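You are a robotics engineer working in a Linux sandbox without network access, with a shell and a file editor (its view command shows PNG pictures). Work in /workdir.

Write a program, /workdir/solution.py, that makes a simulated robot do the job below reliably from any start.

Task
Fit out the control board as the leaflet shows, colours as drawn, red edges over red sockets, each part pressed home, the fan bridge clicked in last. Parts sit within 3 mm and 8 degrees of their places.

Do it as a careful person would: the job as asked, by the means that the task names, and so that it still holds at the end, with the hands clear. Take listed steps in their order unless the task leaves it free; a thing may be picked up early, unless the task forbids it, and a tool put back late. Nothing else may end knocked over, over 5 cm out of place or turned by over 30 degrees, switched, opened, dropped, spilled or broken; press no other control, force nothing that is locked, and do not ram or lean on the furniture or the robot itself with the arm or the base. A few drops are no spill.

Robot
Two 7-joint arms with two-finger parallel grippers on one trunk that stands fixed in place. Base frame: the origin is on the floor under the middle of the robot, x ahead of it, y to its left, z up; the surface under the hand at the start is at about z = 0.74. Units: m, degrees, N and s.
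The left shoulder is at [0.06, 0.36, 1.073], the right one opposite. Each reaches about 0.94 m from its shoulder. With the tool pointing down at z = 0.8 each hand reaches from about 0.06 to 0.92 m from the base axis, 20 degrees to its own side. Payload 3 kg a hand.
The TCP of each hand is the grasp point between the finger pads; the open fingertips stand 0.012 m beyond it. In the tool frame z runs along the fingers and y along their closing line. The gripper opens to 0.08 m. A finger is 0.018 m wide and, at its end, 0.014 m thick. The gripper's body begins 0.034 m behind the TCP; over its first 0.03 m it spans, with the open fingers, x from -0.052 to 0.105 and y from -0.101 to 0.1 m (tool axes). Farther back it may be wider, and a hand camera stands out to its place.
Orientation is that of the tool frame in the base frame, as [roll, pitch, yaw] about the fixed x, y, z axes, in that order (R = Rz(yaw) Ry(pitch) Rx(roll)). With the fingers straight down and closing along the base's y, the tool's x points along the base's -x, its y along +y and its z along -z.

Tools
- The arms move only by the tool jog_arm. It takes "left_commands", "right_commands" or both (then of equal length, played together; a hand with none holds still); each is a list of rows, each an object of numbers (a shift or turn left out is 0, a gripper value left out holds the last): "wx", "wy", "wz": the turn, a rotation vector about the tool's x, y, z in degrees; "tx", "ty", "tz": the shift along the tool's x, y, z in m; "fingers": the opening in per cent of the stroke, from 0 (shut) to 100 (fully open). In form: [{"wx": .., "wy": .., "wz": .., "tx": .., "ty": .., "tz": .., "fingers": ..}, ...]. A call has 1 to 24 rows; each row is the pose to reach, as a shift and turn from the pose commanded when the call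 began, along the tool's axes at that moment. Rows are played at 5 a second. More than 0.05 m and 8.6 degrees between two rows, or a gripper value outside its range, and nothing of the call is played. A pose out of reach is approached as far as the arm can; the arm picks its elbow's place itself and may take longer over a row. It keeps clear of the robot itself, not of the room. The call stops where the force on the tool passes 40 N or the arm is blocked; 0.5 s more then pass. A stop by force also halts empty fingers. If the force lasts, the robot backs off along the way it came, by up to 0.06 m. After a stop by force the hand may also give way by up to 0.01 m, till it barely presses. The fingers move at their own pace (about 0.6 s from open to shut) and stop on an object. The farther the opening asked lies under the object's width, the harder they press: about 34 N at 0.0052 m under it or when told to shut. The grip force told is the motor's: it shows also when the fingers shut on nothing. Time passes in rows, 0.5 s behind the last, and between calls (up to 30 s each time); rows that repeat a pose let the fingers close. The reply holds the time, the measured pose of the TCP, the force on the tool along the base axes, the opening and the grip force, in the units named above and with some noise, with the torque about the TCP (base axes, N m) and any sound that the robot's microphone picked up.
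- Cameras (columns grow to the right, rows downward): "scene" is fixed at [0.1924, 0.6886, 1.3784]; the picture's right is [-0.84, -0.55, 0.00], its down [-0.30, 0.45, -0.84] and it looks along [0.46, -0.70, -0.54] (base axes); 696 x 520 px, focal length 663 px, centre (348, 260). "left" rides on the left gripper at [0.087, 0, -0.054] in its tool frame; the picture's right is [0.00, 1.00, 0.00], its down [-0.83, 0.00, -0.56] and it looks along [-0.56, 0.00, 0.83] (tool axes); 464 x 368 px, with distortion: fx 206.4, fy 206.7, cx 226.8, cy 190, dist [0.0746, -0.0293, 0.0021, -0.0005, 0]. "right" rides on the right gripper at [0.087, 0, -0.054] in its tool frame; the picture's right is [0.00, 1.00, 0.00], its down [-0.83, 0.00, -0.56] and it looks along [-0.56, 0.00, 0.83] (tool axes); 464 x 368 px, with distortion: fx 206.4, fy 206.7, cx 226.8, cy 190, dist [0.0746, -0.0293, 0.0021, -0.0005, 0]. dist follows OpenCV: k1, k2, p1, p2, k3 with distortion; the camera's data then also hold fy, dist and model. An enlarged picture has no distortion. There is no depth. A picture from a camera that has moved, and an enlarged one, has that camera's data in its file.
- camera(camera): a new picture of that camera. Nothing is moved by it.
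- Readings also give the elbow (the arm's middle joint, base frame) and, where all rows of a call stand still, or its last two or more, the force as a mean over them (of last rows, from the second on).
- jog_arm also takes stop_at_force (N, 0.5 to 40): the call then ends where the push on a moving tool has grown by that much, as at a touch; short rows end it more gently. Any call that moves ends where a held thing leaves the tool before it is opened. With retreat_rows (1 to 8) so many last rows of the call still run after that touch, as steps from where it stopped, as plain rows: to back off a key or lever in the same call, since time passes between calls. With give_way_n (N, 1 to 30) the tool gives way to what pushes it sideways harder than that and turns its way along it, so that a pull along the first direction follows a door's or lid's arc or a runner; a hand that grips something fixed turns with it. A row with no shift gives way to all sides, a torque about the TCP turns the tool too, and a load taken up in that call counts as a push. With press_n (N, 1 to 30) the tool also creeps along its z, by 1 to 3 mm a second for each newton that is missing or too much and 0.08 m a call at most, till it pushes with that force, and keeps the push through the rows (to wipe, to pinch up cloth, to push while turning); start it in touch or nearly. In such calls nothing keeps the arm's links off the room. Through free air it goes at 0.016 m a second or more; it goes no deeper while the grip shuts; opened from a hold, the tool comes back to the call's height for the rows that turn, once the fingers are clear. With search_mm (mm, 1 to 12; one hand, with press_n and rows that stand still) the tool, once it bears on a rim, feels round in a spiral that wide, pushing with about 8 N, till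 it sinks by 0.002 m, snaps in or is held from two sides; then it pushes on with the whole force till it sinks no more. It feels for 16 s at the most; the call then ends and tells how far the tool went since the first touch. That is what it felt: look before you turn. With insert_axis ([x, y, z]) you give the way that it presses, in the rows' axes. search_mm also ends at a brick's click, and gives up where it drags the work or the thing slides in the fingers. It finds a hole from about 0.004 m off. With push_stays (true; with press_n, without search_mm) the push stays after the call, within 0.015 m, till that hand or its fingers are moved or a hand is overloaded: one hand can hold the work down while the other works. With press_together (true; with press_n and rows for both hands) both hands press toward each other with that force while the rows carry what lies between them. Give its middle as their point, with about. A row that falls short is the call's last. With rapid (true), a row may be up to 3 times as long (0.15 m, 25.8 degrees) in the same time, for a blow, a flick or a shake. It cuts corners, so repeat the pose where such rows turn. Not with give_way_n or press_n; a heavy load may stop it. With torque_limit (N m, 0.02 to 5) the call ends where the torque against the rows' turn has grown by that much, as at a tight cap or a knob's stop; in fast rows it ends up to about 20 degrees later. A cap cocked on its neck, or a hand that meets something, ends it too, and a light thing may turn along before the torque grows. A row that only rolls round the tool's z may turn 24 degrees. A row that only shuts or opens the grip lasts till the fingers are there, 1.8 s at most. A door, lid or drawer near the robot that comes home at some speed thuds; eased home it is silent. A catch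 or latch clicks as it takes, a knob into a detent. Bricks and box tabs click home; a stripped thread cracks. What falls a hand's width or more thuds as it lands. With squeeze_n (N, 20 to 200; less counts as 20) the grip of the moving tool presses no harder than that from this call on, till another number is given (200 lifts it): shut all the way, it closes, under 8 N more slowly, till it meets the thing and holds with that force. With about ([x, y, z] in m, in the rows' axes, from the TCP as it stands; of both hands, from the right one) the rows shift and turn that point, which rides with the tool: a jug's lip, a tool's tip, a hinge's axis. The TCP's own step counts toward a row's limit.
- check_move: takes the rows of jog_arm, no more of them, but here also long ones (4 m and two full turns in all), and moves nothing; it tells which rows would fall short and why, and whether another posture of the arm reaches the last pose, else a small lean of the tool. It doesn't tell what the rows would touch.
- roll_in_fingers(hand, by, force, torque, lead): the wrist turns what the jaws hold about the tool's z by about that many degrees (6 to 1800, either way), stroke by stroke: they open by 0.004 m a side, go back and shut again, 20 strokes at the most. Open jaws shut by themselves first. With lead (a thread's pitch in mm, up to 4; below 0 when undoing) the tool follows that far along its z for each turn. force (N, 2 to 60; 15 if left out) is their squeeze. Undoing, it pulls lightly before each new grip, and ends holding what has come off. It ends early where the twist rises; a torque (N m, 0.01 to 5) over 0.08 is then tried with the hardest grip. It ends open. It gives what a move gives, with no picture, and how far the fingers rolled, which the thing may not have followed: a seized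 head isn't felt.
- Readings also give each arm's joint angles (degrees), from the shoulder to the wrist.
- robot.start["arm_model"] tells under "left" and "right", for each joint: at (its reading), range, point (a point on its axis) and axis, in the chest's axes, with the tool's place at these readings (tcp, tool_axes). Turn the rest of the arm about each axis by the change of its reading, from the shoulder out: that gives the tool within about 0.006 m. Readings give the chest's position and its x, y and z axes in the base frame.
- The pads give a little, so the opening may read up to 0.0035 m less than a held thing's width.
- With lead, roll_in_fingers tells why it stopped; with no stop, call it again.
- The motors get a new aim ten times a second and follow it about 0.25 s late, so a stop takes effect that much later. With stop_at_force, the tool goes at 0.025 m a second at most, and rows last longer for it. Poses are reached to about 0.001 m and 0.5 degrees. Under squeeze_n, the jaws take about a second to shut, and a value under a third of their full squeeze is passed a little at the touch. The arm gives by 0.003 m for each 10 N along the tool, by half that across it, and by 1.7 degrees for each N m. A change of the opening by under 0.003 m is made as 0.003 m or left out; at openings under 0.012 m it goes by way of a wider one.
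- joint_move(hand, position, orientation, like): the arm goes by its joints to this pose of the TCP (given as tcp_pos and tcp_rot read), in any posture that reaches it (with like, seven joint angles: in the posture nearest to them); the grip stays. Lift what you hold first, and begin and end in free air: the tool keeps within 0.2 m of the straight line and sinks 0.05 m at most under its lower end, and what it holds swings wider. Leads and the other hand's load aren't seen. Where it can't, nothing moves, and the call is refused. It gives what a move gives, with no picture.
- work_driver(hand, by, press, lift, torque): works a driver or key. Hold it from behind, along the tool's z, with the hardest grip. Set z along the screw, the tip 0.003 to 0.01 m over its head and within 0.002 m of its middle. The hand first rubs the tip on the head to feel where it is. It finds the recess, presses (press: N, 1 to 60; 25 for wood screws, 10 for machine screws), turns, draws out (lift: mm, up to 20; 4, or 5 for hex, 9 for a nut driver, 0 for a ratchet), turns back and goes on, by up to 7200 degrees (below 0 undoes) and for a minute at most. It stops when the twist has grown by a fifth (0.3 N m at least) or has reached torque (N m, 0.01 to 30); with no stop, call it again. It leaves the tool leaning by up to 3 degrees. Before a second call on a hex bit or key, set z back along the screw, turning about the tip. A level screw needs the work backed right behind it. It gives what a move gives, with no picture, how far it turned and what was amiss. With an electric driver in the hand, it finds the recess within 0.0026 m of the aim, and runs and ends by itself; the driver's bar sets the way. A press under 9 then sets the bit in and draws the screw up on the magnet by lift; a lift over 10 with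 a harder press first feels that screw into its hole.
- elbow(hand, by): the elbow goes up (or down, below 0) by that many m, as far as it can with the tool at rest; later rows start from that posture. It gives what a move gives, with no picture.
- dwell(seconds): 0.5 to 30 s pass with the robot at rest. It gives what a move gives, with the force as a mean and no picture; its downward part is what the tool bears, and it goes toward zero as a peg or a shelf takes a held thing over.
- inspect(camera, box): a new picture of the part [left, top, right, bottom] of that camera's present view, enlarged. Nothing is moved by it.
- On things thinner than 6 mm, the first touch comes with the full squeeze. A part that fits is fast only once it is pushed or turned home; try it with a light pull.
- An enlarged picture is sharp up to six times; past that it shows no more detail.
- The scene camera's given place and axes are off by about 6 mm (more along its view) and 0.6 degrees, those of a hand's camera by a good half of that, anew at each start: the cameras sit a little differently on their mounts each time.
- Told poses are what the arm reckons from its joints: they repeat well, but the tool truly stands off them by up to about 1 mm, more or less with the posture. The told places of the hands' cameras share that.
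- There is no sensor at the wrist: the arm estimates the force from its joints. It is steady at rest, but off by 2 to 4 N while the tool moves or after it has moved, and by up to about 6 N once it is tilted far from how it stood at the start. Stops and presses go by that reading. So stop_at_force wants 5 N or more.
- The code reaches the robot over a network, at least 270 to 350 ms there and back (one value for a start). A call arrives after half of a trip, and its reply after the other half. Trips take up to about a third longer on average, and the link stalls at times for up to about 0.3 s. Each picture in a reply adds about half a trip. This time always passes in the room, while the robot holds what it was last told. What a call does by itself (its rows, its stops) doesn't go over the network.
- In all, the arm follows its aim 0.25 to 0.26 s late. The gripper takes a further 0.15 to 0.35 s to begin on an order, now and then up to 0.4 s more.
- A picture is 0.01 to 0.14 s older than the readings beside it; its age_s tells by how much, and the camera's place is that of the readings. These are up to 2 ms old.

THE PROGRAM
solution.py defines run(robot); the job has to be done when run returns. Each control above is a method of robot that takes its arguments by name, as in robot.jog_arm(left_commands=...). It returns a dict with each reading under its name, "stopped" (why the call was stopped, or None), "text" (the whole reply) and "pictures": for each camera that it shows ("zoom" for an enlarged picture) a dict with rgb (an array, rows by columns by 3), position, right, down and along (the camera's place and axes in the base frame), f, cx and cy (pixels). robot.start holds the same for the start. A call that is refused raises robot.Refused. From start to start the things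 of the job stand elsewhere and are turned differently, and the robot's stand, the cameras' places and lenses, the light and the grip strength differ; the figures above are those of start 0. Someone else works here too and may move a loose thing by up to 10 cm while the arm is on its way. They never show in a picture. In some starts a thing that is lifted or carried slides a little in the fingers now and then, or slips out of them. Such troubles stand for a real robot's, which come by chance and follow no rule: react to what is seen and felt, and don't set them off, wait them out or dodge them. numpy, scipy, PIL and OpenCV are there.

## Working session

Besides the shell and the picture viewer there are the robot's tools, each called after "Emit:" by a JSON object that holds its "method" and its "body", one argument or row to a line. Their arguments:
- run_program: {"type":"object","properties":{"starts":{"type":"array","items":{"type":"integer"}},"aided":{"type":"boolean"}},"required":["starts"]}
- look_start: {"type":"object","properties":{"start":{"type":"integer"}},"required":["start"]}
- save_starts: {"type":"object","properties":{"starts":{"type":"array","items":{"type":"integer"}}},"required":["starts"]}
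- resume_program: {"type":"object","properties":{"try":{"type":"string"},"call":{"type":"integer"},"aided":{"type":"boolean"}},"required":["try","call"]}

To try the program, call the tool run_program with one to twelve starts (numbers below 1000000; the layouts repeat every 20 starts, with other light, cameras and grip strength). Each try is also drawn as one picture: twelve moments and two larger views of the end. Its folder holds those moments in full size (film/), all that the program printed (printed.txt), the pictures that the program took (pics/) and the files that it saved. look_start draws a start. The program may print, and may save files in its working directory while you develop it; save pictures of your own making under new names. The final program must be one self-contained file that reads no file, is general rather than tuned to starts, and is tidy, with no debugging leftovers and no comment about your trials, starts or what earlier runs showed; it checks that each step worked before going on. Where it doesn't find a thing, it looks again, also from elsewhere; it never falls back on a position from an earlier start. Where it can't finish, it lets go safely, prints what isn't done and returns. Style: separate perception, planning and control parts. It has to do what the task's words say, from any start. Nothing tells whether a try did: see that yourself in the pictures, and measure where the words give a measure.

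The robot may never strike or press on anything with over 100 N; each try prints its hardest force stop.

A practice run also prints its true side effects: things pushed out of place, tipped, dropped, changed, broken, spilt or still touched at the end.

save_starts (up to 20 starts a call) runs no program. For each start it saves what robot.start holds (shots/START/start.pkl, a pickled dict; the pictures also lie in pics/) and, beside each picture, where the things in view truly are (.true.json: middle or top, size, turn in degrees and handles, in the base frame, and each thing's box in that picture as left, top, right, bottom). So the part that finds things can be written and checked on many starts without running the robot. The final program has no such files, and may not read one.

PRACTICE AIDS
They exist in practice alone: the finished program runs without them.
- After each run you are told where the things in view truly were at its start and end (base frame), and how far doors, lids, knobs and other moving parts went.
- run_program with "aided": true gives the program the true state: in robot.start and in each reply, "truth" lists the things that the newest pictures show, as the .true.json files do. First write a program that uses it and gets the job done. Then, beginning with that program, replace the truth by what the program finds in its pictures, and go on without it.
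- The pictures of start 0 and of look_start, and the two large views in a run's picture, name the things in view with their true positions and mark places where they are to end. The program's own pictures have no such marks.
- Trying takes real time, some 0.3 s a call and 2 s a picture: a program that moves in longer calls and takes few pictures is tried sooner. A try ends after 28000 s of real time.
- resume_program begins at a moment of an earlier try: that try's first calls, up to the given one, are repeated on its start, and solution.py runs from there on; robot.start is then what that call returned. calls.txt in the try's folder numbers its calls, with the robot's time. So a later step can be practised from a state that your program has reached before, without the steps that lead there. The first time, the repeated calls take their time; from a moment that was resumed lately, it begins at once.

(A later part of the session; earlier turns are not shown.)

```bash
cd /workdir; cp dev/final_v1.py solution.py; cat src/52_scout.py src/54_fitter.py
```

```text
# ======================================================================================
# Control: getting about and looking round
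# ======================================================================================

class Scout:
    """Carries the hands from place to place, and their cameras to whatever has to be found."""

    def __init__(self, robot):
        self.body, self.scene = Body(robot), Scene()
        self.eyes, self.planner = Eyes(self.body, self.scene), Planner(self.body.arms, self.scene)
        for hand in HANDS:
            self.eyes.balances[hand] = white_balance(View(robot.start["pictures"][hand]))
        self.surveys, self.unsure = 0, True

    def check_load(self, hand):
        load = self.body.loads[hand]
        if load and self.body.width(hand) < load.reading - min(4 * MM, 0.5 * load.reading):
            if self.body.width(hand) < 2 * MM:
                self.body.loads[hand], self.unsure = None, True
                raise Trouble(f"the {load.kind.name} slipped out of the fingers")
            load.reading = self.body.width(hand)

    def travel(self, hand, posture):
        body, other = self.body, OTHER[hand]
        limbs = self.planner.limbs(other, body.posture(other), body.width(other))
        limbs += [part_at(body.loads[other].kind, body.held(other))] if body.loads[other] else []
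        barred = []
        for _ in range(5):
            stops = self.planner.route(hand, body.posture(hand), posture, body.width(hand), body.loads[hand], limbs, barred)
            if stops is None:
                break
            for stop in stops:
                start = body.posture(hand)
                arrived = body.swing(hand, stop)
                self.check_load(hand)
                if not arrived:
                    barred.append((start, stop))
                    break
            else:
                return
        goal = body.arms[hand].forward(posture)[0][0]
        self.planner.failed += [goal, backed(goal, -HOVER)]
        raise Trouble(f"no free way for the {hand} hand")

    def rest(self, hand):
        if not akin(self.body.posture(hand), self.planner.rests[hand]):
            self.travel(hand, self.planner.rests[hand])

    def go_alone(self, hand, posture):
        self.rest(OTHER[hand])
        self.travel(hand, posture)

    def open_wide(self, hand):
        if self.body.loads[hand] is None and self.body.width(hand) < 0.9 * STROKE:
            self.body.set_fingers(hand, STROKE)

    def look_at(self, hand, point, ways, size=None, known=()):
        """A picture of a point, taken in the first of the ways that is free."""
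        found = self.planner.viewpoints(hand, point, ways)
        if not found:
            raise Trouble("no place to look from")
        self.go_alone(hand, found[0][0])
        self.open_wide(hand)
        return self.eyes.look(hand, None if size is None else point, size, known)

    def over_board(self, x, y):
        return apply(self.scene.board.frame, [x, y, 0.035])

    def find_board(self):
        for hand in HANDS:
            self.rest(hand)
        for hand, x, y in (("right", 0.59, -0.1), ("left", 0.59, 0.12), ("right", 0.68, -0.25), ("left", 0.5, 0)):
            view = self.look_at(hand, np.array([x, y, TABLE]), [(0, 0, 0.44)])
            frame, clearness = find_board([view])
            if clearness > 0.4:
                self.scene.board = Thing(board_shape(), frame)
                self.eyes.place_leaflet([view])
                return
        raise Trouble("the board is nowhere to be seen")

    def calibrate(self, hand):
        """Finds how the hand's camera sits, from the board's level top and the hand's own pads."""
        board, levels = self.scene.board, []
        for yaw in (-70, 70):
            view = self.look_at(hand, self.over_board(0, -0.01), [(yaw, 0, 0.22), (yaw * 0.7, 0, 0.27)], 0.2)
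            frame, seen = fit_shape([view], board.shape, find_board([view], board.frame)[0], (20, 12, 8, 5, 3, 2))
            if edge_support([view], board.shape, seen)[0] > 0.7 and angle_between(frame[:3, 2], UP) < 2:
                levels.append((view, frame))
        for tilt in (10, 25, 0):
            tool = pose([0.45, SIDE[hand] * 0.38, 1.03], turn("y", tilt) @ DOWN)
            self.travel(hand, self.planner.stances(hand, [tool], [])[0].posture)
            views, openings = [], []
            for opening, size in ((0.012, 0.04), (0.04, 0.064), (STROKE, 0.095)):
                self.body.set_fingers(hand, opening)
                views.append(self.eyes.plain(hand, self.body.tool(hand)[:3, 3], size))
                openings.append(self.body.width(hand))
            correction = calibrate_camera(views, openings, levels)
            if correction is not None:
                self.eyes.corrections[hand] = correction
                return
        raise Trouble(f"the {hand} camera does not show its own finger pads")

    def read_board(self):
        """Measures the board, and gives the socket for each step."""
        for yaw in (0, 12, -12):
            view = self.look_at("right", self.over_board(0, 0), [(yaw, 12, 0.22), (yaw, 5, 0.27)], 0.2)
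            self.scene.board.frame = find_board([view], self.scene.board.frame)[0]
            frame = self.eyes.fit_board(view)
            if frame is not None:
                self.scene.board.frame = frame
                sockets = self.eyes.read_board(view)
                self.scene.board.frame = pose([*frame[:2, 3], TABLE], axes(frame[:3, 1], UP))
                return sockets
        raise Trouble("the board could not be measured")

    def wide_views(self):
        """Pictures of the whole table top; each survey takes them from other places."""
        yaw, aside = ((0, 0), (30, 0.05), (-30, -0.05), (60, -0.1), (-60, 0.1))[self.surveys % 5]
        views = {}
        for hand, name, x, y, tilt, away in (("left", "left", -0.26, 0.08, 10, 0.32), ("left", "left", -0.26, -0.08, 10, 0.32),
                                             ("right", "middle", 0, -0.04, 0, 0.38), ("right", "middle", 0, 0.06, 0, 0.33),
                                             ("right", "right", 0.26, 0.08, 10, 0.32), ("right", "right", 0.26, -0.08, 10, 0.32)):
            ways = [(yaw, tilt, away), (yaw, tilt, away + 0.06), (0, 0, away + 0.06)]
            if self.planner.viewpoints(hand, self.over_board(x + aside, y), ways):
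                views.setdefault(name, []).append(self.look_at(hand, self.over_board(x + aside, y), ways))
        return views

    def examine(self, point, kinds):
        """Looks closely at a place from two sides; gives the part that lies there, or None."""
        away, size = (0.22, 0.19) if kinds == [BRIDGE] else (0.17, 0.06)
        yaws = np.roll([-35, 35, 0, -70, 70, -110, 110], -2 * self.surveys)
        ways = [(yaw, tilt, away + farther) for tilt, farther in ((0, 0), (15, 0.03), (-10, 0.08)) for yaw in yaws]
        for hand in sorted(HANDS, key=lambda hand: SIDE[hand] * (self.scene.board.frame[1, 3] - point[1])):
            found = self.planner.viewpoints(hand, point, ways)
            views, aims = [], []
            for posture, _ in found[:1] + [way for way in found if abs(way[1] - found[0][1]) > 50][:1]:
                self.go_alone(hand, posture)
                self.open_wide(hand)
                view, point = self.eyes.centred(hand, point, size)
                if view is None:
                    return None
                views, aims = views + [view], aims + [point]
            if views:
                return self.eyes.identify(views, aims, kinds)
        return None

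    def missing(self):
        """The kinds of the parts that are not accounted for."""
        return besides([*self.scene.loose, *self.scene.seated.values(), *filter(None, self.body.loads.values())])

    def follow_up(self, views):
        """Examines what the views show and nothing known accounts for, while a part is missing."""
        scene, tried = self.scene, []
        for view in views:
            self.eyes.note(view, scene.things())
        while self.missing() and len(tried) < 30:
            patches = [patch for view in views for patch in sightings(view) if scene.on_table(patch.point)
                       and (patch.vivid > 15e-6 or not scene.on_board(patch.point))
                       and all(distance(patch.point, point) > 0.012 for point in tried)]
            if not patches:
                break
            patch = max(patches, key=lambda patch: (patch.vivid > 15e-6, patch.point[1] < scene.board.frame[1, 3],
                                                    patch.vivid))
            large = patch.length > 0.06 and patch.areas[ORANGE] > 600e-6
            kinds = [kind for kind in set(self.missing()) if (kind is BRIDGE) == large]
            tried.append(patch.point)
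            raised = 0.012 * large + PCB_TOP * MM * scene.on_board(patch.point)
            part = self.examine(patch.point + raised * UP, kinds) if kinds else None
            if part:
                scene.loose.append(part)
                for view in views:
                    self.eyes.note(view, [part])

    def survey(self):
        """Looks the table over, then the board, and measures every part there that is not known yet."""
        named = self.wide_views()
        views = sum(named.values(), [])
        self.eyes.place_leaflet(named.get("middle", []))
        self.eyes.place_holders(named)
        self.scene.loose = [part for part in self.scene.loose if still_there(views, part)]
        self.follow_up(views)
        for hand in HANDS:
            ways = [(yaw * SIDE[hand], 15, away) for yaw in np.roll([40, -20, 70], self.surveys) for away in (0.27, 0.33)]
            point = self.over_board(-0.05 * SIDE[hand], 0.01)
            if self.missing() and self.planner.viewpoints(hand, point, ways):
                self.follow_up([self.look_at(hand, point, ways, 0.22)])
        self.surveys, self.unsure = self.surveys + 1, False


# ======================================================================================
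# Control: picking up, handing over and seating
# ======================================================================================

LAST_LOOK = 0.035
TOUCH = 9
EASED = 3


class Fitter(Scout):
    def measure_load(self, hand):
        """Sees how the part really sits between the fingers."""
        load, expected = self.body.loads[hand], self.body.held(hand)
        middle = apply(expected, load.kind.shape.centre)
        view = self.eyes.look(hand, None if load.kind is BRIDGE else middle, 0.05, self.scene.things())
        tool = self.body.tool(hand)
        match = self.eyes.in_hand(load.kind, view, tool, tool @ inverse(load.grip.tool))
        if match is None:
            self.body.set_fingers(hand, 0)
            self.check_load(hand)
            raise Trouble(f"the {load.kind.name} does not show between the fingers")
        load.grip = Grip(inverse(match.frame) @ tool, load.grip.width)

    def close_on(self, hand, kind, frame, grip):
        """Goes down round a part, feeling for anything in the way, and takes hold of it."""
        body, start = self.body, self.body.tool(hand)
        if body.jog(hand, frame @ grip.tool, stop_at_force=TOUCH):
            body.set_fingers(hand, 0)
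            if grip.width * 0.4 < body.width(hand) < grip.opening - MM:
                body.loads[hand] = Load(kind, Grip(inverse(frame) @ body.tool(hand), grip.width), body.width(hand))
                return
            body.set_fingers(hand, grip.opening)
        body.jog(hand, backed(start, LAST_LOOK))
        self.planner.failed.append(frame @ grip.tool)
        raise Trouble(f"the {hand} hand got no hold of the {kind.name}")

    def approach(self, part, stance, opening, away):
        """Brings a hand close to a loose part, and gives the part's pose as it shows from there."""
        body, hand, kind = self.body, stance.hand, part.kind
        self.go_alone(hand, stance.hover)
        body.jog(hand, backed(stance.tool, away), opening)
        view = self.eyes.look(hand, None if kind is BRIDGE else part.middle, 0.06, self.scene.things(part))
        match = self.eyes.confirm(kind, view, part.frame, np.array([1.5, 1.5, 0.5]) * MM, 1.5)
        self.scene.loose.remove(part)
        self.unsure = True
        if match is None:
            body.jog(hand, backed(stance.tool, HOVER))
            raise Trouble(f"the {kind.name} is no longer where it was")
        return match.frame

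    def find_again(self, kind, point):
        part = self.examine(point, [kind])
        self.unsure = part is None
        if part:
            self.scene.loose.append(part)

    def slide(self, part, push):
        """Pushes a part out of a tight place with the shut fingers."""
        body, hand = self.body, push.stance.hand
        frame = self.approach(part, push.stance, 0, HOVER)
        start = shifted(push.stance.tool, (apply(frame, part.shape.centre) - part.middle) * [1, 1, 0])
        self.planner.failed.append(push.stance.tool)
        body.jog(hand, backed(start, 0.025))
        if body.jog(hand, start, stop_at_force=TOUCH):
            body.jog(hand, shifted(start, push.shift), pace=0.005, stop_at_force=TOUCH)
            body.jog(hand, shifted(body.tool(hand), -4 * MM * unit(push.shift)))
        gone = (body.tool(hand) - start)[:3, 3] * [1, 1, 0]
        body.jog(hand, backed(body.tool(hand), HOVER), pace=0.015)
        self.find_again(part.kind, part.middle + gone)

    def lift_off(self, hand, holder):
        """Lifts a part a little; where it is stuck in its holder, sets it down again and says no."""
        body, start = self.body, self.body.tool(hand)

        def look():
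            view = self.eyes.look(hand, body.held(hand)[:3, 3], 0.07)
            view.block(body.loads[hand].kind.shape, body.held(hand))
            return view

        before = holder and look()
        lifted = body.jog(hand, shifted(start, 0.018 * UP), pace=0.004)
        self.check_load(hand)
        if holder and (not lifted or came_along(holder, before, look())):
            body.jog(hand, start, pace=0.003, stop_at_force=TOUCH)
            return False
        return True

    def work_loose(self, hand, helper):
        """Rocks a stuck part under a light pull while the other hand holds its holder down."""
        body, other, bottom = self.body, helper.hand, self.body.held(hand)[2, 3]
        body.set_fingers(other, 0)
        self.travel(other, helper.hover)
        body.jog(other, backed(helper.tool, 0.015))
        body.jog(other, helper.tool, stop_at_force=TOUCH)
        body.jog(other, shifted(body.tool(other), -8 * MM * UP), pace=0.002, stop_at_force=TOUCH)
        body.jog(other, shifted(body.tool(other), -7 * MM * UP), pace=0.002)
        for _ in range(20):
            lift = np.clip(0.4 * (11 - body.pull(hand)), 0, 4) * MM
            if not body.rock(hand, lift) or (body.held(hand)[2, 3] > bottom + 0.01 and body.pull(hand) < 5):
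                break
        body.jog(other, backed(body.tool(other), HOVER), pace=0.01)

    def pick_up(self, part, pick):
        body, hand, kind = self.body, pick.stance.hand, part.kind
        frame = self.approach(part, pick.stance, pick.grip.opening, LAST_LOOK)
        body.jog(hand, backed(frame @ pick.grip.tool, 0.022))
        self.close_on(hand, kind, frame, pick.grip)
        self.unsure, holder = False, self.scene.holder_of(part_at(kind, frame))
        if pick.helper:
            self.attempt(self.work_loose, hand, pick.helper)
            self.attempt(self.rest, OTHER[hand])
        if not self.lift_off(hand, holder):
            self.planner.stuck.append(part.middle)
            self.planner.failed.append(pick.stance.tool)
            self.let_go(hand, pick.grip.opening)
            self.find_again(kind, part.middle)
            raise Trouble(f"the {kind.name} is stuck in its holder")
        body.jog(hand, shifted(body.tool(hand), 0.022 * UP), pace=0.012)
        self.check_load(hand)
        self.measure_load(hand)

    def pass_over(self, meeting):
        body, giver, taker, top = self.body, meeting.giver.hand, meeting.taker.hand, meeting.top
        load = body.loads[giver]
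        self.go_alone(giver, meeting.giver.posture)
        planned = body.held(giver)
        self.measure_load(giver)
        if not alike(body.held(giver), planned, 3 * MM, 6):
            raise Trouble(f"the {load.kind.name} has shifted in the fingers")
        body.set_fingers(taker, top.opening)
        self.travel(taker, meeting.taker.hover)
        body.jog(taker, backed(body.held(giver) @ top.tool, LAST_LOOK))
        self.check_load(giver)
        view = self.eyes.look(taker, apply(body.held(giver), load.kind.shape.centre), 0.055, self.scene.things())
        match = self.eyes.in_hand(load.kind, view, body.tool(giver), body.held(giver), own=False)
        if match is None or not alike(match.frame, body.held(giver), 9 * MM, 8):
            body.jog(taker, backed(body.tool(taker), LAST_LOOK))
            self.planner.failed.append(meeting.taker.tool)
            self.rest(taker)
            self.measure_load(giver)
            raise Trouble(f"the {load.kind.name} did not sit in the {giver} hand as expected")
        body.jog(taker, backed(match.frame @ top.tool, 0.022))
        self.close_on(taker, load.kind, match.frame, top)
        self.let_go(giver, load.grip.opening)
        self.check_load(taker)
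        self.rest(giver)
        self.measure_load(taker)

    def put_down(self, hand, stance):
        body, load = self.body, self.body.loads[hand]
        if stance is None:
            raise Trouble(f"no place to put the {load.kind.name} down")
        self.planner.failed.append(stance.tool)
        self.go_alone(hand, stance.hover)
        body.jog(hand, shifted(stance.tool, 0.012 * UP), pace=0.02)
        self.check_load(hand)
        body.jog(hand, shifted(stance.tool, -0.5 * MM * UP), pace=0.002, stop_at_force=6)
        middle = apply(body.held(hand), load.kind.shape.centre)
        self.let_go(hand, load.grip.opening + 6 * MM)
        self.find_again(load.kind, middle)

    def let_go(self, hand, opening):
        self.body.release(hand, opening)
        self.body.jog(hand, backed(self.body.tool(hand), HOVER), pace=0.015)

    def sits(self, hand, kind, seat):
        """Whether a look from where the hand is shows the part in its place."""
        middle = apply(seat, kind.shape.centre)
        view = self.eyes.look(hand, None if kind is BRIDGE else middle, 0.06, self.scene.things())
        match = self.eyes.confirm(kind, view, seat, np.array([0.7, 0.7, 1.5]) * MM, 2)
        return match is not None and alike(match.frame, seat, 4.5 * MM, 7)

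    def sits_at_second_look(self, hand, kind, seat):
        """The same for looks from well above and from several sides."""
        for posture, _ in self.planner.viewpoints(hand, seat[:3, 3], [(yaw, 0, 0.2) for yaw in (0, 50, -50)]):
            self.go_alone(hand, posture)
            self.open_wide(hand)
            if self.sits(hand, kind, seat):
                return True
        return False

    def seat(self, stance, socket):
        """Sets the held part into its socket and presses it home."""
        body, hand = self.body, stance.hand
        load = body.loads[hand]
        kind, depth = load.kind, -load.kind.shape.low[2]
        self.go_alone(hand, stance.hover)
        body.jog(hand, shifted(stance.tool, (depth + 0.014) * UP), pace=0.02)
        self.check_load(hand)
        self.measure_load(hand)
        view = self.eyes.look(hand, None, None, self.scene.seated.values())
        view.block(kind.shape, body.held(hand))
        board = self.eyes.fit_board(view)
        as_seen = np.eye(4) if board is None else board @ inverse(self.scene.board.frame)
        seat = as_seen @ min(self.planner.seats(kind, socket), key=lambda seat: angle_of(inverse(seat) @ body.held(hand)))
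        if angle_of(inverse(seat) @ body.held(hand)) > 12:
            body.jog(hand, shifted(body.tool(hand), 0.04 * UP), pace=0.02)
            raise Trouble(f"the {kind.name} has turned in the fingers")
        above = shifted(seat @ load.grip.tool, (depth + 0.004) * UP)
        body.jog(hand, above, pace=0.01)
        self.check_load(hand)
        clicked = body.press(hand, 25 if load.tries == 1 else 30, search_mm=3)
        if clicked or distance(body.held(hand)[:3, 3], seat[:3, 3]) < 3 * MM:
            clicked |= body.press(hand, 25 if clicked else 30)
            body.press(hand, EASED)
        if not clicked:
            body.jog(hand, shifted(body.tool(hand), (depth + 0.006) * UP), pace=0.003)
            body.jog(hand, shifted(above, 0.04 * UP), pace=0.02)
            self.check_load(hand)
            self.measure_load(hand)
            raise Trouble(f"the {kind.name} did not click home")
        self.let_go(hand, load.grip.opening - 2 * MM)
        if not self.sits(hand, kind, seat) and not self.sits_at_second_look(hand, kind, seat):
            self.unsure = True
            raise Trouble(f"the {kind.name} clicked, but does not show in its place")
        self.scene.seated[socket] = part_at(kind, inverse(as_seen) @ seat)

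    def check_seated(self):
        """After a part was heard coming out of its socket, finds out which it was."""
        for socket, part in list(self.scene.seated.items()):
            if not self.sits_at_second_look("right", part.kind, part.frame):
                print(f"The {part.kind.name} has come out again.")
                del self.scene.seated[socket]
                self.unsure = True
        self.body.popped = False

    def fetch(self, kind, socket):
        """Picks up the part of this kind that lies best, or first slides one to where it can be picked up.

        A part that lies on the board comes first, as it may be in the way of the others.
        """
        if self.unsure:
            self.survey()
        parts, ways = [part for part in self.scene.loose if part.kind is kind], []
        for plan, action in ((self.planner.pick, self.pick_up), (self.planner.push, self.slide)):
            if all(way.merit < -1.9 for _, _, way in ways):
                ways += [(action, part, way) for part in parts if (way := plan(part, socket))]
        if not ways:
            self.unsure = True
            raise Trouble(f"no {kind.name} is within reach")
        action, part, way = max(ways, key=lambda entry: entry[2].merit + 2 * self.scene.on_board(entry[1].middle))
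        action(part, way)

    def advance(self, kind, socket):
        """Does the next thing that brings a part of this kind toward its socket."""
        hand = next((hand for hand in HANDS if self.body.loads[hand]), None)
        if hand is None:
            return self.fetch(kind, socket)
        load = self.body.loads[hand]
        load.tries += 1
        if load.tries <= 4:
            stance = self.planner.seating(hand, kind, load.grip, socket)
            if stance:
                return self.seat(stance, socket)
            meeting = self.planner.handover(hand, kind, load.grip, socket)
            if meeting:
                return self.pass_over(meeting)
        stance = self.planner.putting_down(hand, load, self.body.held(hand)[:3, 3], socket)
        self.planner.put_downs += 1
        return self.put_down(hand, stance)

    @staticmethod
    def attempt(action, *arguments):
        """Whether the action went through."""
        try:
            action(*arguments)
        except Trouble as trouble:
            print(f"Trouble: {trouble}.")
            return False
        return True

    def fit(self, kind, socket):
        """Carries out one step of the leaflet."""
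        troubles = self.planner.put_downs = 0
        for _ in range(45):
            troubles += not self.attempt(self.advance, kind, socket)
            if socket in self.scene.seated:
                return
            if troubles == 14:
                break
        raise Trouble(f"the {kind.name} could not be fitted")

    def fit_out(self):
        """Carries out the leaflet's steps in their order, and again where a part has come out meanwhile."""
        steps = list(zip(STEPS, self.read_board()))
        for _ in range(2 * len(steps)):
            undone = [(kind, socket) for kind, socket in steps if socket not in self.scene.seated]
            if undone:
                self.fit(*undone[0])
            if self.body.popped:
                self.check_seated()

    def withdraw(self):
        """Lays down what is still held, and takes both hands away from the work."""
        for hand, load in self.body.loads.items():
            if load:
                stances = self.planner.lay_downs(hand, load, self.body.held(hand)[:3, 3])
                self.attempt(self.put_down, hand, next(stances, None))
        for hand in HANDS:
            self.attempt(self.rest, hand)


# ======================================================================================
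# The job
# ======================================================================================

def run(robot):
    fitter = Fitter(robot)
    try:
        fitter.find_board()
        for hand in HANDS:
            fitter.calibrate(hand)
        fitter.fit_out()
    except Trouble as trouble:
        print(f"Stopped: {trouble}")
    fitter.withdraw()
    undone = [kind.name for kind in besides(fitter.scene.seated.values())]
    print(f"Not fitted: {', '.join(undone)}" if undone else "All parts are fitted.")
```

```bash
cd /workdir; cat src/00_head.py src/26_layout.py src/30_scene.py src/32_eyes.py
```

```text
"""Fits out the control board as the leaflet shows.

Every part is found by colour, measured by fitting its shape to enlarged pictures, turned upright
by passing it from hand to hand where it lies on its side, and pressed into its socket.

Parts of this file: geometry, shapes, perception, planning, control, the job.
"""
import copy
import functools
import itertools
from dataclasses import dataclass, field, replace

import cv2
import numpy as np
from scipy.spatial import ConvexHull
from scipy.spatial.transform import Rotation

MM = 0.001
TABLE = 0.74
HANDS = ("left", "right")
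OTHER = {"left": "right", "right": "left"}
SIDE = {"left": 1, "right": -1}
UP = np.array([0.0, 0.0, 1.0])


class Trouble(Exception):
    """A step did not work; the job decides whether to try it again."""


# ======================================================================================
# Geometry
# ======================================================================================

def turn(axis, degrees):
    return Rotation.from_euler(axis, degrees, degrees=True).as_matrix()


def pose(position=(0, 0, 0), rotation=None):
    T = np.eye(4)
    T[:3, 3] = position
    if rotation is not None:
        T[:3, :3] = rotation
    return T


def inverse(T):
    return pose(-T[:3, :3].T @ T[:3, 3], T[:3, :3].T)


def apply(T, points):
    """Points moved by a pose, or by each of a stack of poses."""
    if T.ndim == 3:
        return np.asarray(points) @ T[:, :3, :3].transpose(0, 2, 1) + T[:, None, :3, 3]
    return np.asarray(points) @ T[:3, :3].T + T[:3, 3]


def shifted(T, shift):
    return pose(T[:3, 3] + shift, T[:3, :3])


def twist(step):
    """The pose of a shift (first three numbers) and a rotation vector (last three)."""
    return pose(step[:3], Rotation.from_rotvec(step[3:]).as_matrix())


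def step_of(T):
    return np.r_[T[:3, 3], Rotation.from_matrix(T[:3, :3]).as_rotvec()]


def backed(T, by):
    """A tool's pose drawn back along its own fingers."""
    return T @ pose([0, 0, -by])


def angle_of(R):
    return float(np.degrees(np.arccos(np.clip((np.trace(R[:3, :3]) - 1) / 2, -1, 1))))


def angle_between(a, b):
    return float(np.degrees(np.arccos(np.clip(unit(a) @ unit(b), -1, 1))))


def unit(v):
    v = np.asarray(v, float)
    return v / (np.linalg.norm(v, axis=-1, keepdims=True) + 1e-12)


def distance(a, b):
    return float(np.linalg.norm(np.asarray(a) - np.asarray(b)))


def alike(A, B, shift, degrees):
    """Whether two poses differ by less than this."""
    return distance(A[:3, 3], B[:3, 3]) < shift and angle_of(inverse(A) @ B) < degrees


def axes(y, z):
    """The rotation with this z axis whose y axis is nearest to the given one."""
    z = unit(z)
    x = unit(np.cross(y, z))
    return np.column_stack([x, np.cross(z, x), z])


DOWN = np.diag([-1.0, 1.0, -1.0])
HALF_TURN = np.diag([-1.0, -1.0, 1.0, 1.0])



# ======================================================================================
# Perception: the cameras, the board, the leaflet, the holders and loose things
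# ======================================================================================

def lattice(x, y, z, step):
    """Points over a level rectangle; all in mm."""
    ticks = [np.linspace(low, high, int((high - low) / step) + 2) for low, high in (x, y)]
    return np.stack(np.meshgrid(*ticks, [z]), -1).reshape(-1, 3) * MM


def across_rim(width, depth, z, apart):
    """Pairs of points just inside and just outside the rim of a level rectangle; all in mm."""
    half = np.array([width, depth, 0]) * MM / 2
    points = lattice(about(0, width), about(0, depth), z, 12)
    outward = np.sign(points) * np.isclose(np.abs(points), half) * [1, 1, 0]
    rim = np.abs(outward).sum(1) == 1
    return [np.concatenate([points[rim] + sign * outward[rim] * gap * MM for gap in apart]) for sign in (-1, 1)]


def masked(view, image):
    """The image with no numbers where the view is blocked, and with a rim of the same."""
    return np.pad(np.where(view.open > 0, image, np.nan).astype(np.float32), 1, constant_values=np.nan)


def contrast(views, images, pairs, frames, most=1.0):
    """For each pose, by how much the images are higher at the first point of each pair than at the second."""
    total = np.zeros(len(frames))
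    for view, image in zip(views, images):
        inner, outer = (sample(masked(view, image), view.pixels(apply(frames, points)) + 1) for points in pairs)
        total += np.nan_to_num(np.clip((inner - outer) / most, -1, 1)).mean(1)
    return total / len(views)


def best_place(rate, around, spans, steps, levels=3):
    """The pose that rates highest when shifted along x, y, z and turned about z (degrees), and its rating."""
    spans, steps = np.array(spans, float), np.array(steps, float)
    for _ in range(levels):
        ticks = [np.arange(-round(span / step), round(span / step) + 1) * step for span, step in zip(spans, steps)]
        moves = np.stack(np.meshgrid(*ticks), -1).reshape(-1, 4)
        frames = np.tile(around, (len(moves), 1, 1))
        frames[:, :3, 3] += moves[:, :3]
        frames[:, :3, :3] = turn("z", moves[:, 3:]) @ around[:3, :3]
        ratings = np.concatenate([rate(frames[n:n + 4000]) for n in range(0, len(frames), 4000)])
        around, spans, steps = frames[ratings.argmax()], np.minimum(spans, steps), steps / 3
    return around, ratings.max()


def white_balance(view):
    """The gains that make the plain surfaces in a picture grey."""
    rgb = view.rgb.reshape(-1, 3)
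    plain = np.median(rgb[(rgb.min(1) > 0.68 * rgb.max(1)) & (rgb.max(1) > 0.25)], 0)
    return plain.mean() / plain


def calibrate_camera(views, openings, levels):
    """How a hand's camera sits off its given place, or None if its pads do not show.

    The views show the hand's own pads at these openings; levels are pairs of a view and the board's pose in it.
    """
    darkness = [-np.log(view.blurred(1.0).mean(2) + 0.05) for view in views]
    rims = [[], []]
    for y in (3, 5, 7):
        for (x, z), (dx, dz) in (((-8.7, -5.2), (-1, -1)), ((8.7, 10.05), (1, 1))):
            for gap in (0.7, 2):
                rims[0].append((x - dx * gap, y, z - dz * gap))
                rims[1].append((x + dx * gap, y, z + dz * gap))
    for z, gap in itertools.product((-2, 2, 6), (0.7, 2)):
        rims[0] += [(8.7, 9.46 - gap, z), (8.7, gap, z)]
        rims[1] += [(8.7, 9.46 + gap, z), (8.7, -gap, z)]

    def rate(frames):
        total = 0
        for view, dark, opening in zip(views, darkness, openings):
            pairs = [np.array(rim) * MM + [0, opening / 2, 0] for rim in rims]
            pairs = [np.concatenate([points, points * [1, -1, 1]]) for points in pairs]
            total += contrast([view], [dark], pairs, view.told @ frames @ inverse(MOUNT), 0.25)
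        return total

    rough, _ = best_place(rate, np.eye(4), (0.012, 0.012, 0.03, 0), (0.0015, 0.0015, 0.003, 1), 2)
    shapes = [pads(opening) for opening in openings]
    start = views[0].told @ rough @ inverse(MOUNT)

    def correction(tool):
        return inverse(MOUNT) @ inverse(tool) @ views[0].told

    def level(tool):
        tilts = [(view.told @ correction(tool) @ inverse(view.camera) @ board)[:2, 2] for view, board in levels]
        return np.r_[np.degrees(np.ravel(tilts)) / 0.05, np.degrees(step_of(correction(tool))[3:]) / 0.5]

    frame, _ = fit_shape(views, shapes, start, (6, 4, 3, 2, 2), level)
    if min(edge_support([view], shape, [frame])[0] for view, shape in zip(views, shapes)) < 0.45:
        return None
    return correction(frame)


def find_board(views, near=None):
    """The rough pose of the board, and how clearly it shows."""
    pairs = across_rim(200, 140, PCB_TOP, (4, 12))
    pairs[0] = np.concatenate([pairs[0], lattice((-85, 85), (-55, 55), PCB_TOP, 25)])
    pairs[1] = np.resize(pairs[1], pairs[0].shape)
    green = [view.colours[..., GREEN] for view in views]
    around, spans = (pose([0.6, 0, TABLE], turn("z", -90)), (0.3, 0.36, 0, 30)) if near is None else (
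        near, (0.03, 0.03, 0, 10))
    return best_place(lambda frames: contrast(views, green, pairs, frames), around, spans, (0.015, 0.015, 1, 10))


def find_leaflet(views, board):
    """The pose of the leaflet's card behind the board, and how well its print agrees (0 to 1)."""
    ink = np.array([[".+#".index(mark) for mark in line] for line in LEAFLET_PRINT], float)
    rows, columns = np.indices(ink.shape).reshape(2, -1)
    points = apply(LEAFLET_LEAN, np.column_stack([columns * 12 - 204, 254.3 - rows * 11.83, 0 * rows]) * MM)
    images = [masked(view, np.where(view.silhouette(board.shape, board.frame) < 0,
                                    -view.blurred(view.f / 100).mean(2), np.nan)) for view in views]

    def rate(frames):
        total = 0
        for view, image in zip(views, images):
            dark = sample(image, view.pixels(apply(frames, points)) + 1)
            shown = np.isfinite(dark)
            count = shown.sum(1, keepdims=True) + 1e-6
            a, b = (np.where(shown, v - np.where(shown, v, 0).sum(1, keepdims=True) / count, 0)
                    for v in (dark, ink.ravel()))
            total += (a * b).sum(1) / np.sqrt((a * a).sum(1) * (b * b).sum(1) + 1e-6) * np.sqrt(shown.mean(1))
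        return total / len(views)

    foot, agreement = best_place(rate, board.frame @ pose([0, 0.17, 0]), (0.12, 0.24, 0, 30), (0.012, 0.015, 1, 5))
    return foot @ LEAFLET_LEAN, agreement


def find_holder(views, around, span, degrees):
    """The pose of a grey holder, and how clearly it shows."""
    pairs = across_rim(160, 110, 4, (2.5, 7))
    darkness = [np.where(view.expected.any(2) | (view.colours[..., NONE] < 0.5), np.nan,
                         -np.log(view.blurred(1.0).mean(2) + 0.02)) for view in views]
    return best_place(lambda frames: contrast(views, darkness, pairs, frames, 0.08), around,
                      (span, span, 0, degrees), (0.008, 0.008, 1, 6))


@dataclass
class Sighting:
    """A patch on the table that nothing known accounts for: its length, and its areas by colour."""
    point: np.ndarray
    length: float
    areas: np.ndarray

    @property
    def vivid(self):
        return self.areas.sum() - self.areas[BLACK]


def standing_out(view):
    """Where a picture is vivid, or much darker than its surroundings."""
    value = view.rgb.max(2)
    small = cv2.resize((value * 200).astype(np.uint8), None, fx=0.2, fy=0.2, interpolation=cv2.INTER_AREA)
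    around = cv2.resize(cv2.medianBlur(small, 2 * int(view.f / 40) + 3), value.shape[::-1]) / 200
    marks = view.colours.copy()
    marks[..., [NONE, PALE]] = 0
    marks[..., BLACK] *= value < 0.45 * around
    return marks * view.open[..., None]


def sightings(view):
    fresh = standing_out(view) * (1 - view.expected)
    mask = cv2.morphologyEx((fresh.max(2) > 0.5).astype(np.uint8), cv2.MORPH_CLOSE, np.ones((3, 3), np.uint8))
    count, labels, stats, centres = cv2.connectedComponentsWithStats(mask)
    found = []
    for n in range(1, count):
        point = view.on_level(centres[n], TABLE + 0.012)
        pixel = apply(inverse(view.camera), point)[2] / view.f
        steep = angle_between(view.camera[:3, 3] - point, UP) < 62
        if steep and stats[n, 4] * pixel ** 2 > 30e-6 and stats[n, 2:4].max() * pixel < 0.22:
            points = view.on_level(np.argwhere(labels == n)[:, ::-1], TABLE + 0.012)
            point = np.average(points, 0, apply(inverse(view.camera), points)[:, 2] ** 3)
            found.append(Sighting(point, stats[n, 2:4].max() * pixel, fresh[labels == n].sum(0) * pixel ** 2))
    return found


# ======================================================================================
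# Perception: what is known of the table
# ======================================================================================

@dataclass(eq=False)
class Thing:
    shape: Shape
    frame: np.ndarray
    kind: Kind = None

    @property
    def middle(self):
        return apply(self.frame, self.shape.centre)


def part_at(kind, frame):
    return Thing(kind.shape, frame, kind)


def besides(parts):
    """The kinds of the job's parts other than these."""
    kinds = list(STEPS)
    for part in parts:
        kinds.remove(part.kind)
    return kinds


def gripper_at(tool, opening):
    return [Thing(fingers(opening), tool), Thing(PALM, tool)]


@dataclass
class Scene:
    """The things on the table; the seated parts are kept under the numbers of their sockets."""
    board: Thing = None
    leaflet: Thing = None
    holders: list = field(default_factory=list)
    loose: list = field(default_factory=list)
    seated: dict = field(default_factory=dict)

    def things(self, without=None):
        known = [self.board, self.leaflet, *self.holders, *self.loose, *self.seated.values()]
        return [thing for thing in known if thing is not None and thing is not without]

    def obstacles(self, without=None):
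        if self.board is None:
            return [Thing(TABLE_TOP, pose([0, 0, TABLE]))]
        return [Thing(shape, pose([*self.board.frame[:2, 3], TABLE])) for shape in (TABLE_TOP, WALLS)] + [
            Thing(CAPACITORS, self.board.frame)] + self.things(without)

    def socket(self, number):
        """The frame of a part that sits in this socket."""
        name, x, y = BOARD_SOCKETS[number]
        return self.board.frame @ pose(np.array([x, y, PCB_TOP + SOCKET_HEIGHT[name]]) * MM)

    def on_table(self, point):
        x, y = (point - self.board.frame[:3, 3])[:2]
        return -0.24 < x < 0.36 and -0.56 < y < 0.53

    def on_board(self, point):
        return bool((np.abs(apply(inverse(self.board.frame), point)[:2]) < [0.1, 0.07]).all())

    def holder_of(self, part):
        """The holder that a part touches, or None."""
        skin = apply(part.frame, part.shape.skin(2 * MM))
        return next((holder for holder in self.holders
                     if holder.shape.gap(apply(inverse(holder.frame), skin)).min() < MM), None)


class Eyes:
    """Turns the pictures of the hands' cameras into poses; it never moves the robot."""

    def __init__(self, body, scene):
        self.body, self.scene = body, scene
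        self.corrections = dict.fromkeys(HANDS, np.eye(4))
        self.balances = dict.fromkeys(HANDS, np.ones(3))
        self.finders = {kind: Finder(kind.shape) for kind in set(STEPS)}

    def plain(self, hand, point=None, size=None):
        """The camera's whole picture, or one of about this size round a point."""
        picture = self.body.picture(hand, point, size, self.corrections[hand])
        return View(picture, self.corrections[hand], self.balances[hand])

    def look(self, hand, point=None, size=None, known=()):
        """A picture in which the grippers and the known things are noted."""
        view = self.plain(hand, point, size)
        for shape in (fingers(self.body.width(hand)), Shape(PALM.boxes[:2])):
            view.block(shape, self.body.tool(hand))
        for thing in gripper_at(self.body.tool(OTHER[hand]), self.body.width(OTHER[hand])):
            view.block(thing.shape, thing.frame)
        self.note(view, known)
        return view

    def centred(self, hand, point, size):
        """An enlarged picture of the unknown thing that lies about toward a point, and a point toward its middle."""
        for _ in range(3):
            view = self.look(hand, point, size, self.scene.things())
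            eye, patches = view.camera[:3, 3], patches_toward(view, point, 0.6 * size)
            if not patches:
                return None, point
            aims = [eye + unit(patch.point - eye) * distance(point, eye) for patch in patches]
            off = np.linalg.norm(aims - point, axis=1) / size
            best = np.argmax([patch.vivid + 0.1 * patch.areas[BLACK] for patch in patches] * np.exp(-(off / 0.3) ** 2))
            point = aims[best]
            if off[best] < 0.15:
                break
        return view, point

    def note(self, view, things):
        for thing in things:
            if thing is self.scene.board and view.f > 300:
                expect_board(view, thing)
            elif thing in self.scene.holders:
                view.expect(thing.shape, thing.frame, 4 * MM, [BLACK])
            else:
                view.expect(thing.shape, thing.frame, (10 if thing is self.scene.leaflet else 2.5) * MM)

    def place_leaflet(self, views):
        if views:
            frame, agreement = find_leaflet(views, self.scene.board)
            if agreement > 0.45 or self.scene.leaflet is None:
                self.scene.leaflet = Thing(LEAFLET, frame)

    def place_holders(self, named_views):
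        self.scene.holders = []
        for side in HANDS:
            views = [copy.copy(view) for view in named_views.get(side, [])]
            for view in views:
                view.expected, view.hidden_by = view.expected.copy(), []
                self.note(view, [self.scene.board, self.scene.leaflet])
            if views:
                frame, clearness = find_holder(views, self.scene.board.frame @ pose([-0.25 * SIDE[side], -0.02, 0]), 0.16, 42)
                if clearness > 0.4:
                    self.scene.holders.append(Thing(holder_shape(side), frame))

    def fit_board(self, view):
        """The board's pose as this view has it, or None where it does not show clearly."""
        board, reaches = self.scene.board, (24, 16, 10, 8, 5, 4, 3, 2, 2)
        hold = held_near(board.frame, np.array([4, 4, 2]) * MM, np.array([0.1, 0.1, 1]))
        frames = [fit_shape([view], board.shape, board.frame, reaches[first:], hold)[0] for first in (0, 2, 4, 6)]
        supports = [edge_support([view], board.shape, [frame])[0] for frame in frames]
        return frames[np.argmax(supports)] if max(supports) > 0.55 else None

    def read_board(self, view):
        """The socket for each step of the leaflet, going by the colours on the board."""
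        def share(number, colour, points):
            pixels = view.pixels(points, self.scene.socket(number))
            return sample(view.colours[..., colour], pixels[None]).mean()

        numbers = {name: [n for n, socket in enumerate(BOARD_SOCKETS) if socket[0] == name] for name in SOCKET_HEIGHT}
        patch, rim = lattice((-2, 2), (-8, 8), -SOCKET_HEIGHT["driver"], 2), lattice((-9, 9), (-2, 2), 0, 2)
        numbers["driver"].sort(key=lambda n: share(n, GOLD, patch) > 0.3)
        numbers["fuse"].sort(key=lambda n: share(n, RED, rim) - share(n, GOLD, rim))
        colours = [GOLD, RED] if numbers["fuse"][0] < numbers["fuse"][1] else [RED, GOLD]
        self.scene.board.shape = board_shape(colours)
        return [n for name in SOCKET_HEIGHT for n in numbers[name]]

    def confirm(self, kind, view, frame, shift, degrees):
        """A part's pose near the one expected, or None if the view does not bear one out."""
        match = self.finders[kind].near(view, frame, held_near(frame, np.asarray(shift), degrees))
        return match if match.good else None

    def in_hand(self, kind, view, tool, expected, own=True):
        """The pose of a part between the fingers, also where it has slid or turned there, or None.

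        The view is that of the hand's own camera, or else that of the other hand, which places it less exactly.
        """
        def hold(frame):
            return held_near(frame, np.array([1.2, 0.6, 1.2] if own else [2, 2, 2]) * MM, np.array([1.5, 3, 1.5]), tool)

        def moved(x, z, by=0):
            return tool @ pose(np.array([x, 0, z]) * MM, turn("y", by)) @ inverse(tool) @ expected

        def bettered(best, rivals, support):
            rivals = [match for match in rivals if match.support > support and match.score > best.score]
            return max(rivals, key=lambda match: match.score + 0.2 * match.support, default=best)

        finder = self.finders[kind]
        best = finder.near(view, expected, hold(expected), 2 if own else 4)
        if best.support < 0.85:
            down, sight = unit(-tool[2, [0, 2]] + [0, 0.3]), unit(expected[:3, 3] - view.camera[:3, 3])
            frames = [moved(*by * down) for by in (4, 8)] + [shifted(expected, by * MM * sight) for by in (-9, -4.5, 5)]
            best = bettered(best, [finder.near(view, frame, hold(frame), 1) for frame in frames], best.support + 0.06)
        if best.support < 0.8:
            frames = [moved(x, z, by) for x, z in ((0, 0), (5, 0), (-5, 0), (0, 5), (0, -5)) for by in (0, -15, 15, -35, 35)]
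            rivals = [finder.refine([view], frame, (20, 14, 9, 6, 4, 3, 2), hold(frame)) for frame in frames]
            best = bettered(best, rivals, np.clip(0.75, best.support + 0.08, best.support + 0.25))
        if best.support < 0.7:
            rivals = [finder.near(view, frame, hold(frame), 1) for frame in finder.twins(best.frame)]
            rivals.append(finder.search([view], apply(expected, kind.shape.centre)))
            best = bettered(best, rivals, np.clip(0.75, best.support + 0.15, best.support + 0.25))
        unmoved = alike(best.frame, expected, 1.6 * MM, 3) and best.support > max(0.35, 0.62 - best.colour)
        return best if best.good or unmoved else None

    def identify(self, views, aims, kinds):
        """The part that two close views show, each toward its own point, or None."""
        rays, areas, near = [], 0, aims[-1]
        for view, aim in zip(views, aims):
            patches = patches_toward(view, aim, 0.07 if kinds == [BRIDGE] else 0.018)
            middle = np.average([patch.point for patch in patches], 0, [patch.areas.sum() for patch in patches])
            rays.append((view.camera[:3, 3], unit(middle - view.camera[:3, 3])))
            areas = areas + sum(patch.areas for patch in patches)
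        across = [np.eye(3) - np.outer(along, along) for _, along in rays]
        prior = np.diag([0.02, 0.02, 5 if kinds == [BRIDGE] else 0.02])
        middle = np.linalg.solve(sum(across) + prior, sum(a @ eye for a, (eye, _) in zip(across, rays)) + prior @ near)
        found = [(self.finders[kind].search(views, middle, TABLE), kind) for kind in kinds if areas[kind.colour] > 20e-6]
        found = [(match.score * kind.shape.radius, match, kind) for match, kind in found
                 if match.good and match.support > max(0.5, 1.12 - match.colour)]
        if not found:
            return None
        _, match, kind = max(found, key=lambda entry: entry[0])
        return part_at(kind, settled(kind, match.frame))


def expect_board(view, board):
    """Notes the board in a close view; a plug that lies on it is told from it by its brighter green."""
    view.expect(board.shape, board.frame, 2.5 * MM, [BLACK, GREEN], painted=True)
    bare = (view.expected[..., NONE] == 0) & (view.expected[..., GREEN] > 0) & (view.colours[..., GREEN] > 0.5)
    if bare.any():
        green = cv2.GaussianBlur(view.rgb[..., 1] - view.rgb[..., 2], (0, 0), 1)
        view.expected[bare & (green > 1.9 * np.median(green[bare])), GREEN] = 0


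def settled(kind, frame):
    """A measured pose, put right on the table where it all but touches it."""
    above = apply(frame, kind.shape.corners)[:, 2].min() - TABLE
    return shifted(frame, -above * UP) if above < 1.8 * MM else frame


def patches_toward(view, point, within):
    """The sightings that lie about on the line of sight to a point."""
    eye = view.camera[:3, 3]
    return [patch for patch in sightings(view)
            if np.linalg.norm(np.cross(patch.point - eye, unit(point - eye))) < within]


def came_along(holder, before, after):
    """Whether a holder's plate looks more alike in two views if it is taken to have risen between them."""
    def contrast(view, points):
        pixels = view.pixels(points)
        clear = sample(cv2.erode(view.open, np.ones((25, 25))), pixels) * view.inside(pixels)
        return sample((view.blurred(2) - view.blurred(7)).mean(2), pixels), clear > 0.99

    def likeness(lift):
        second, clear = contrast(after, plate + lift * UP)
        return unit(first[clear & shown]) @ unit(second[clear & shown])

    plate = apply(holder.frame, lattice((-84, 84), (-59, 59), 4, 1))[None]
    first, shown = contrast(before, plate)
    return max(map(likeness, np.arange(5, 19) * MM)) > max(map(likeness, np.arange(-3, 3) * MM)) + 0.15


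def still_there(views, part):
    """False if the views show bare table where the part lay."""
    shares = []
    for view in views:
        mask = (view.silhouette(part.shape, part.frame) >= 0) & (view.open > 0)
        if mask.sum() > 30:
            shares.append(standing_out(view).max(2)[mask].mean())
    return max(shares, default=1) > 0.12
```

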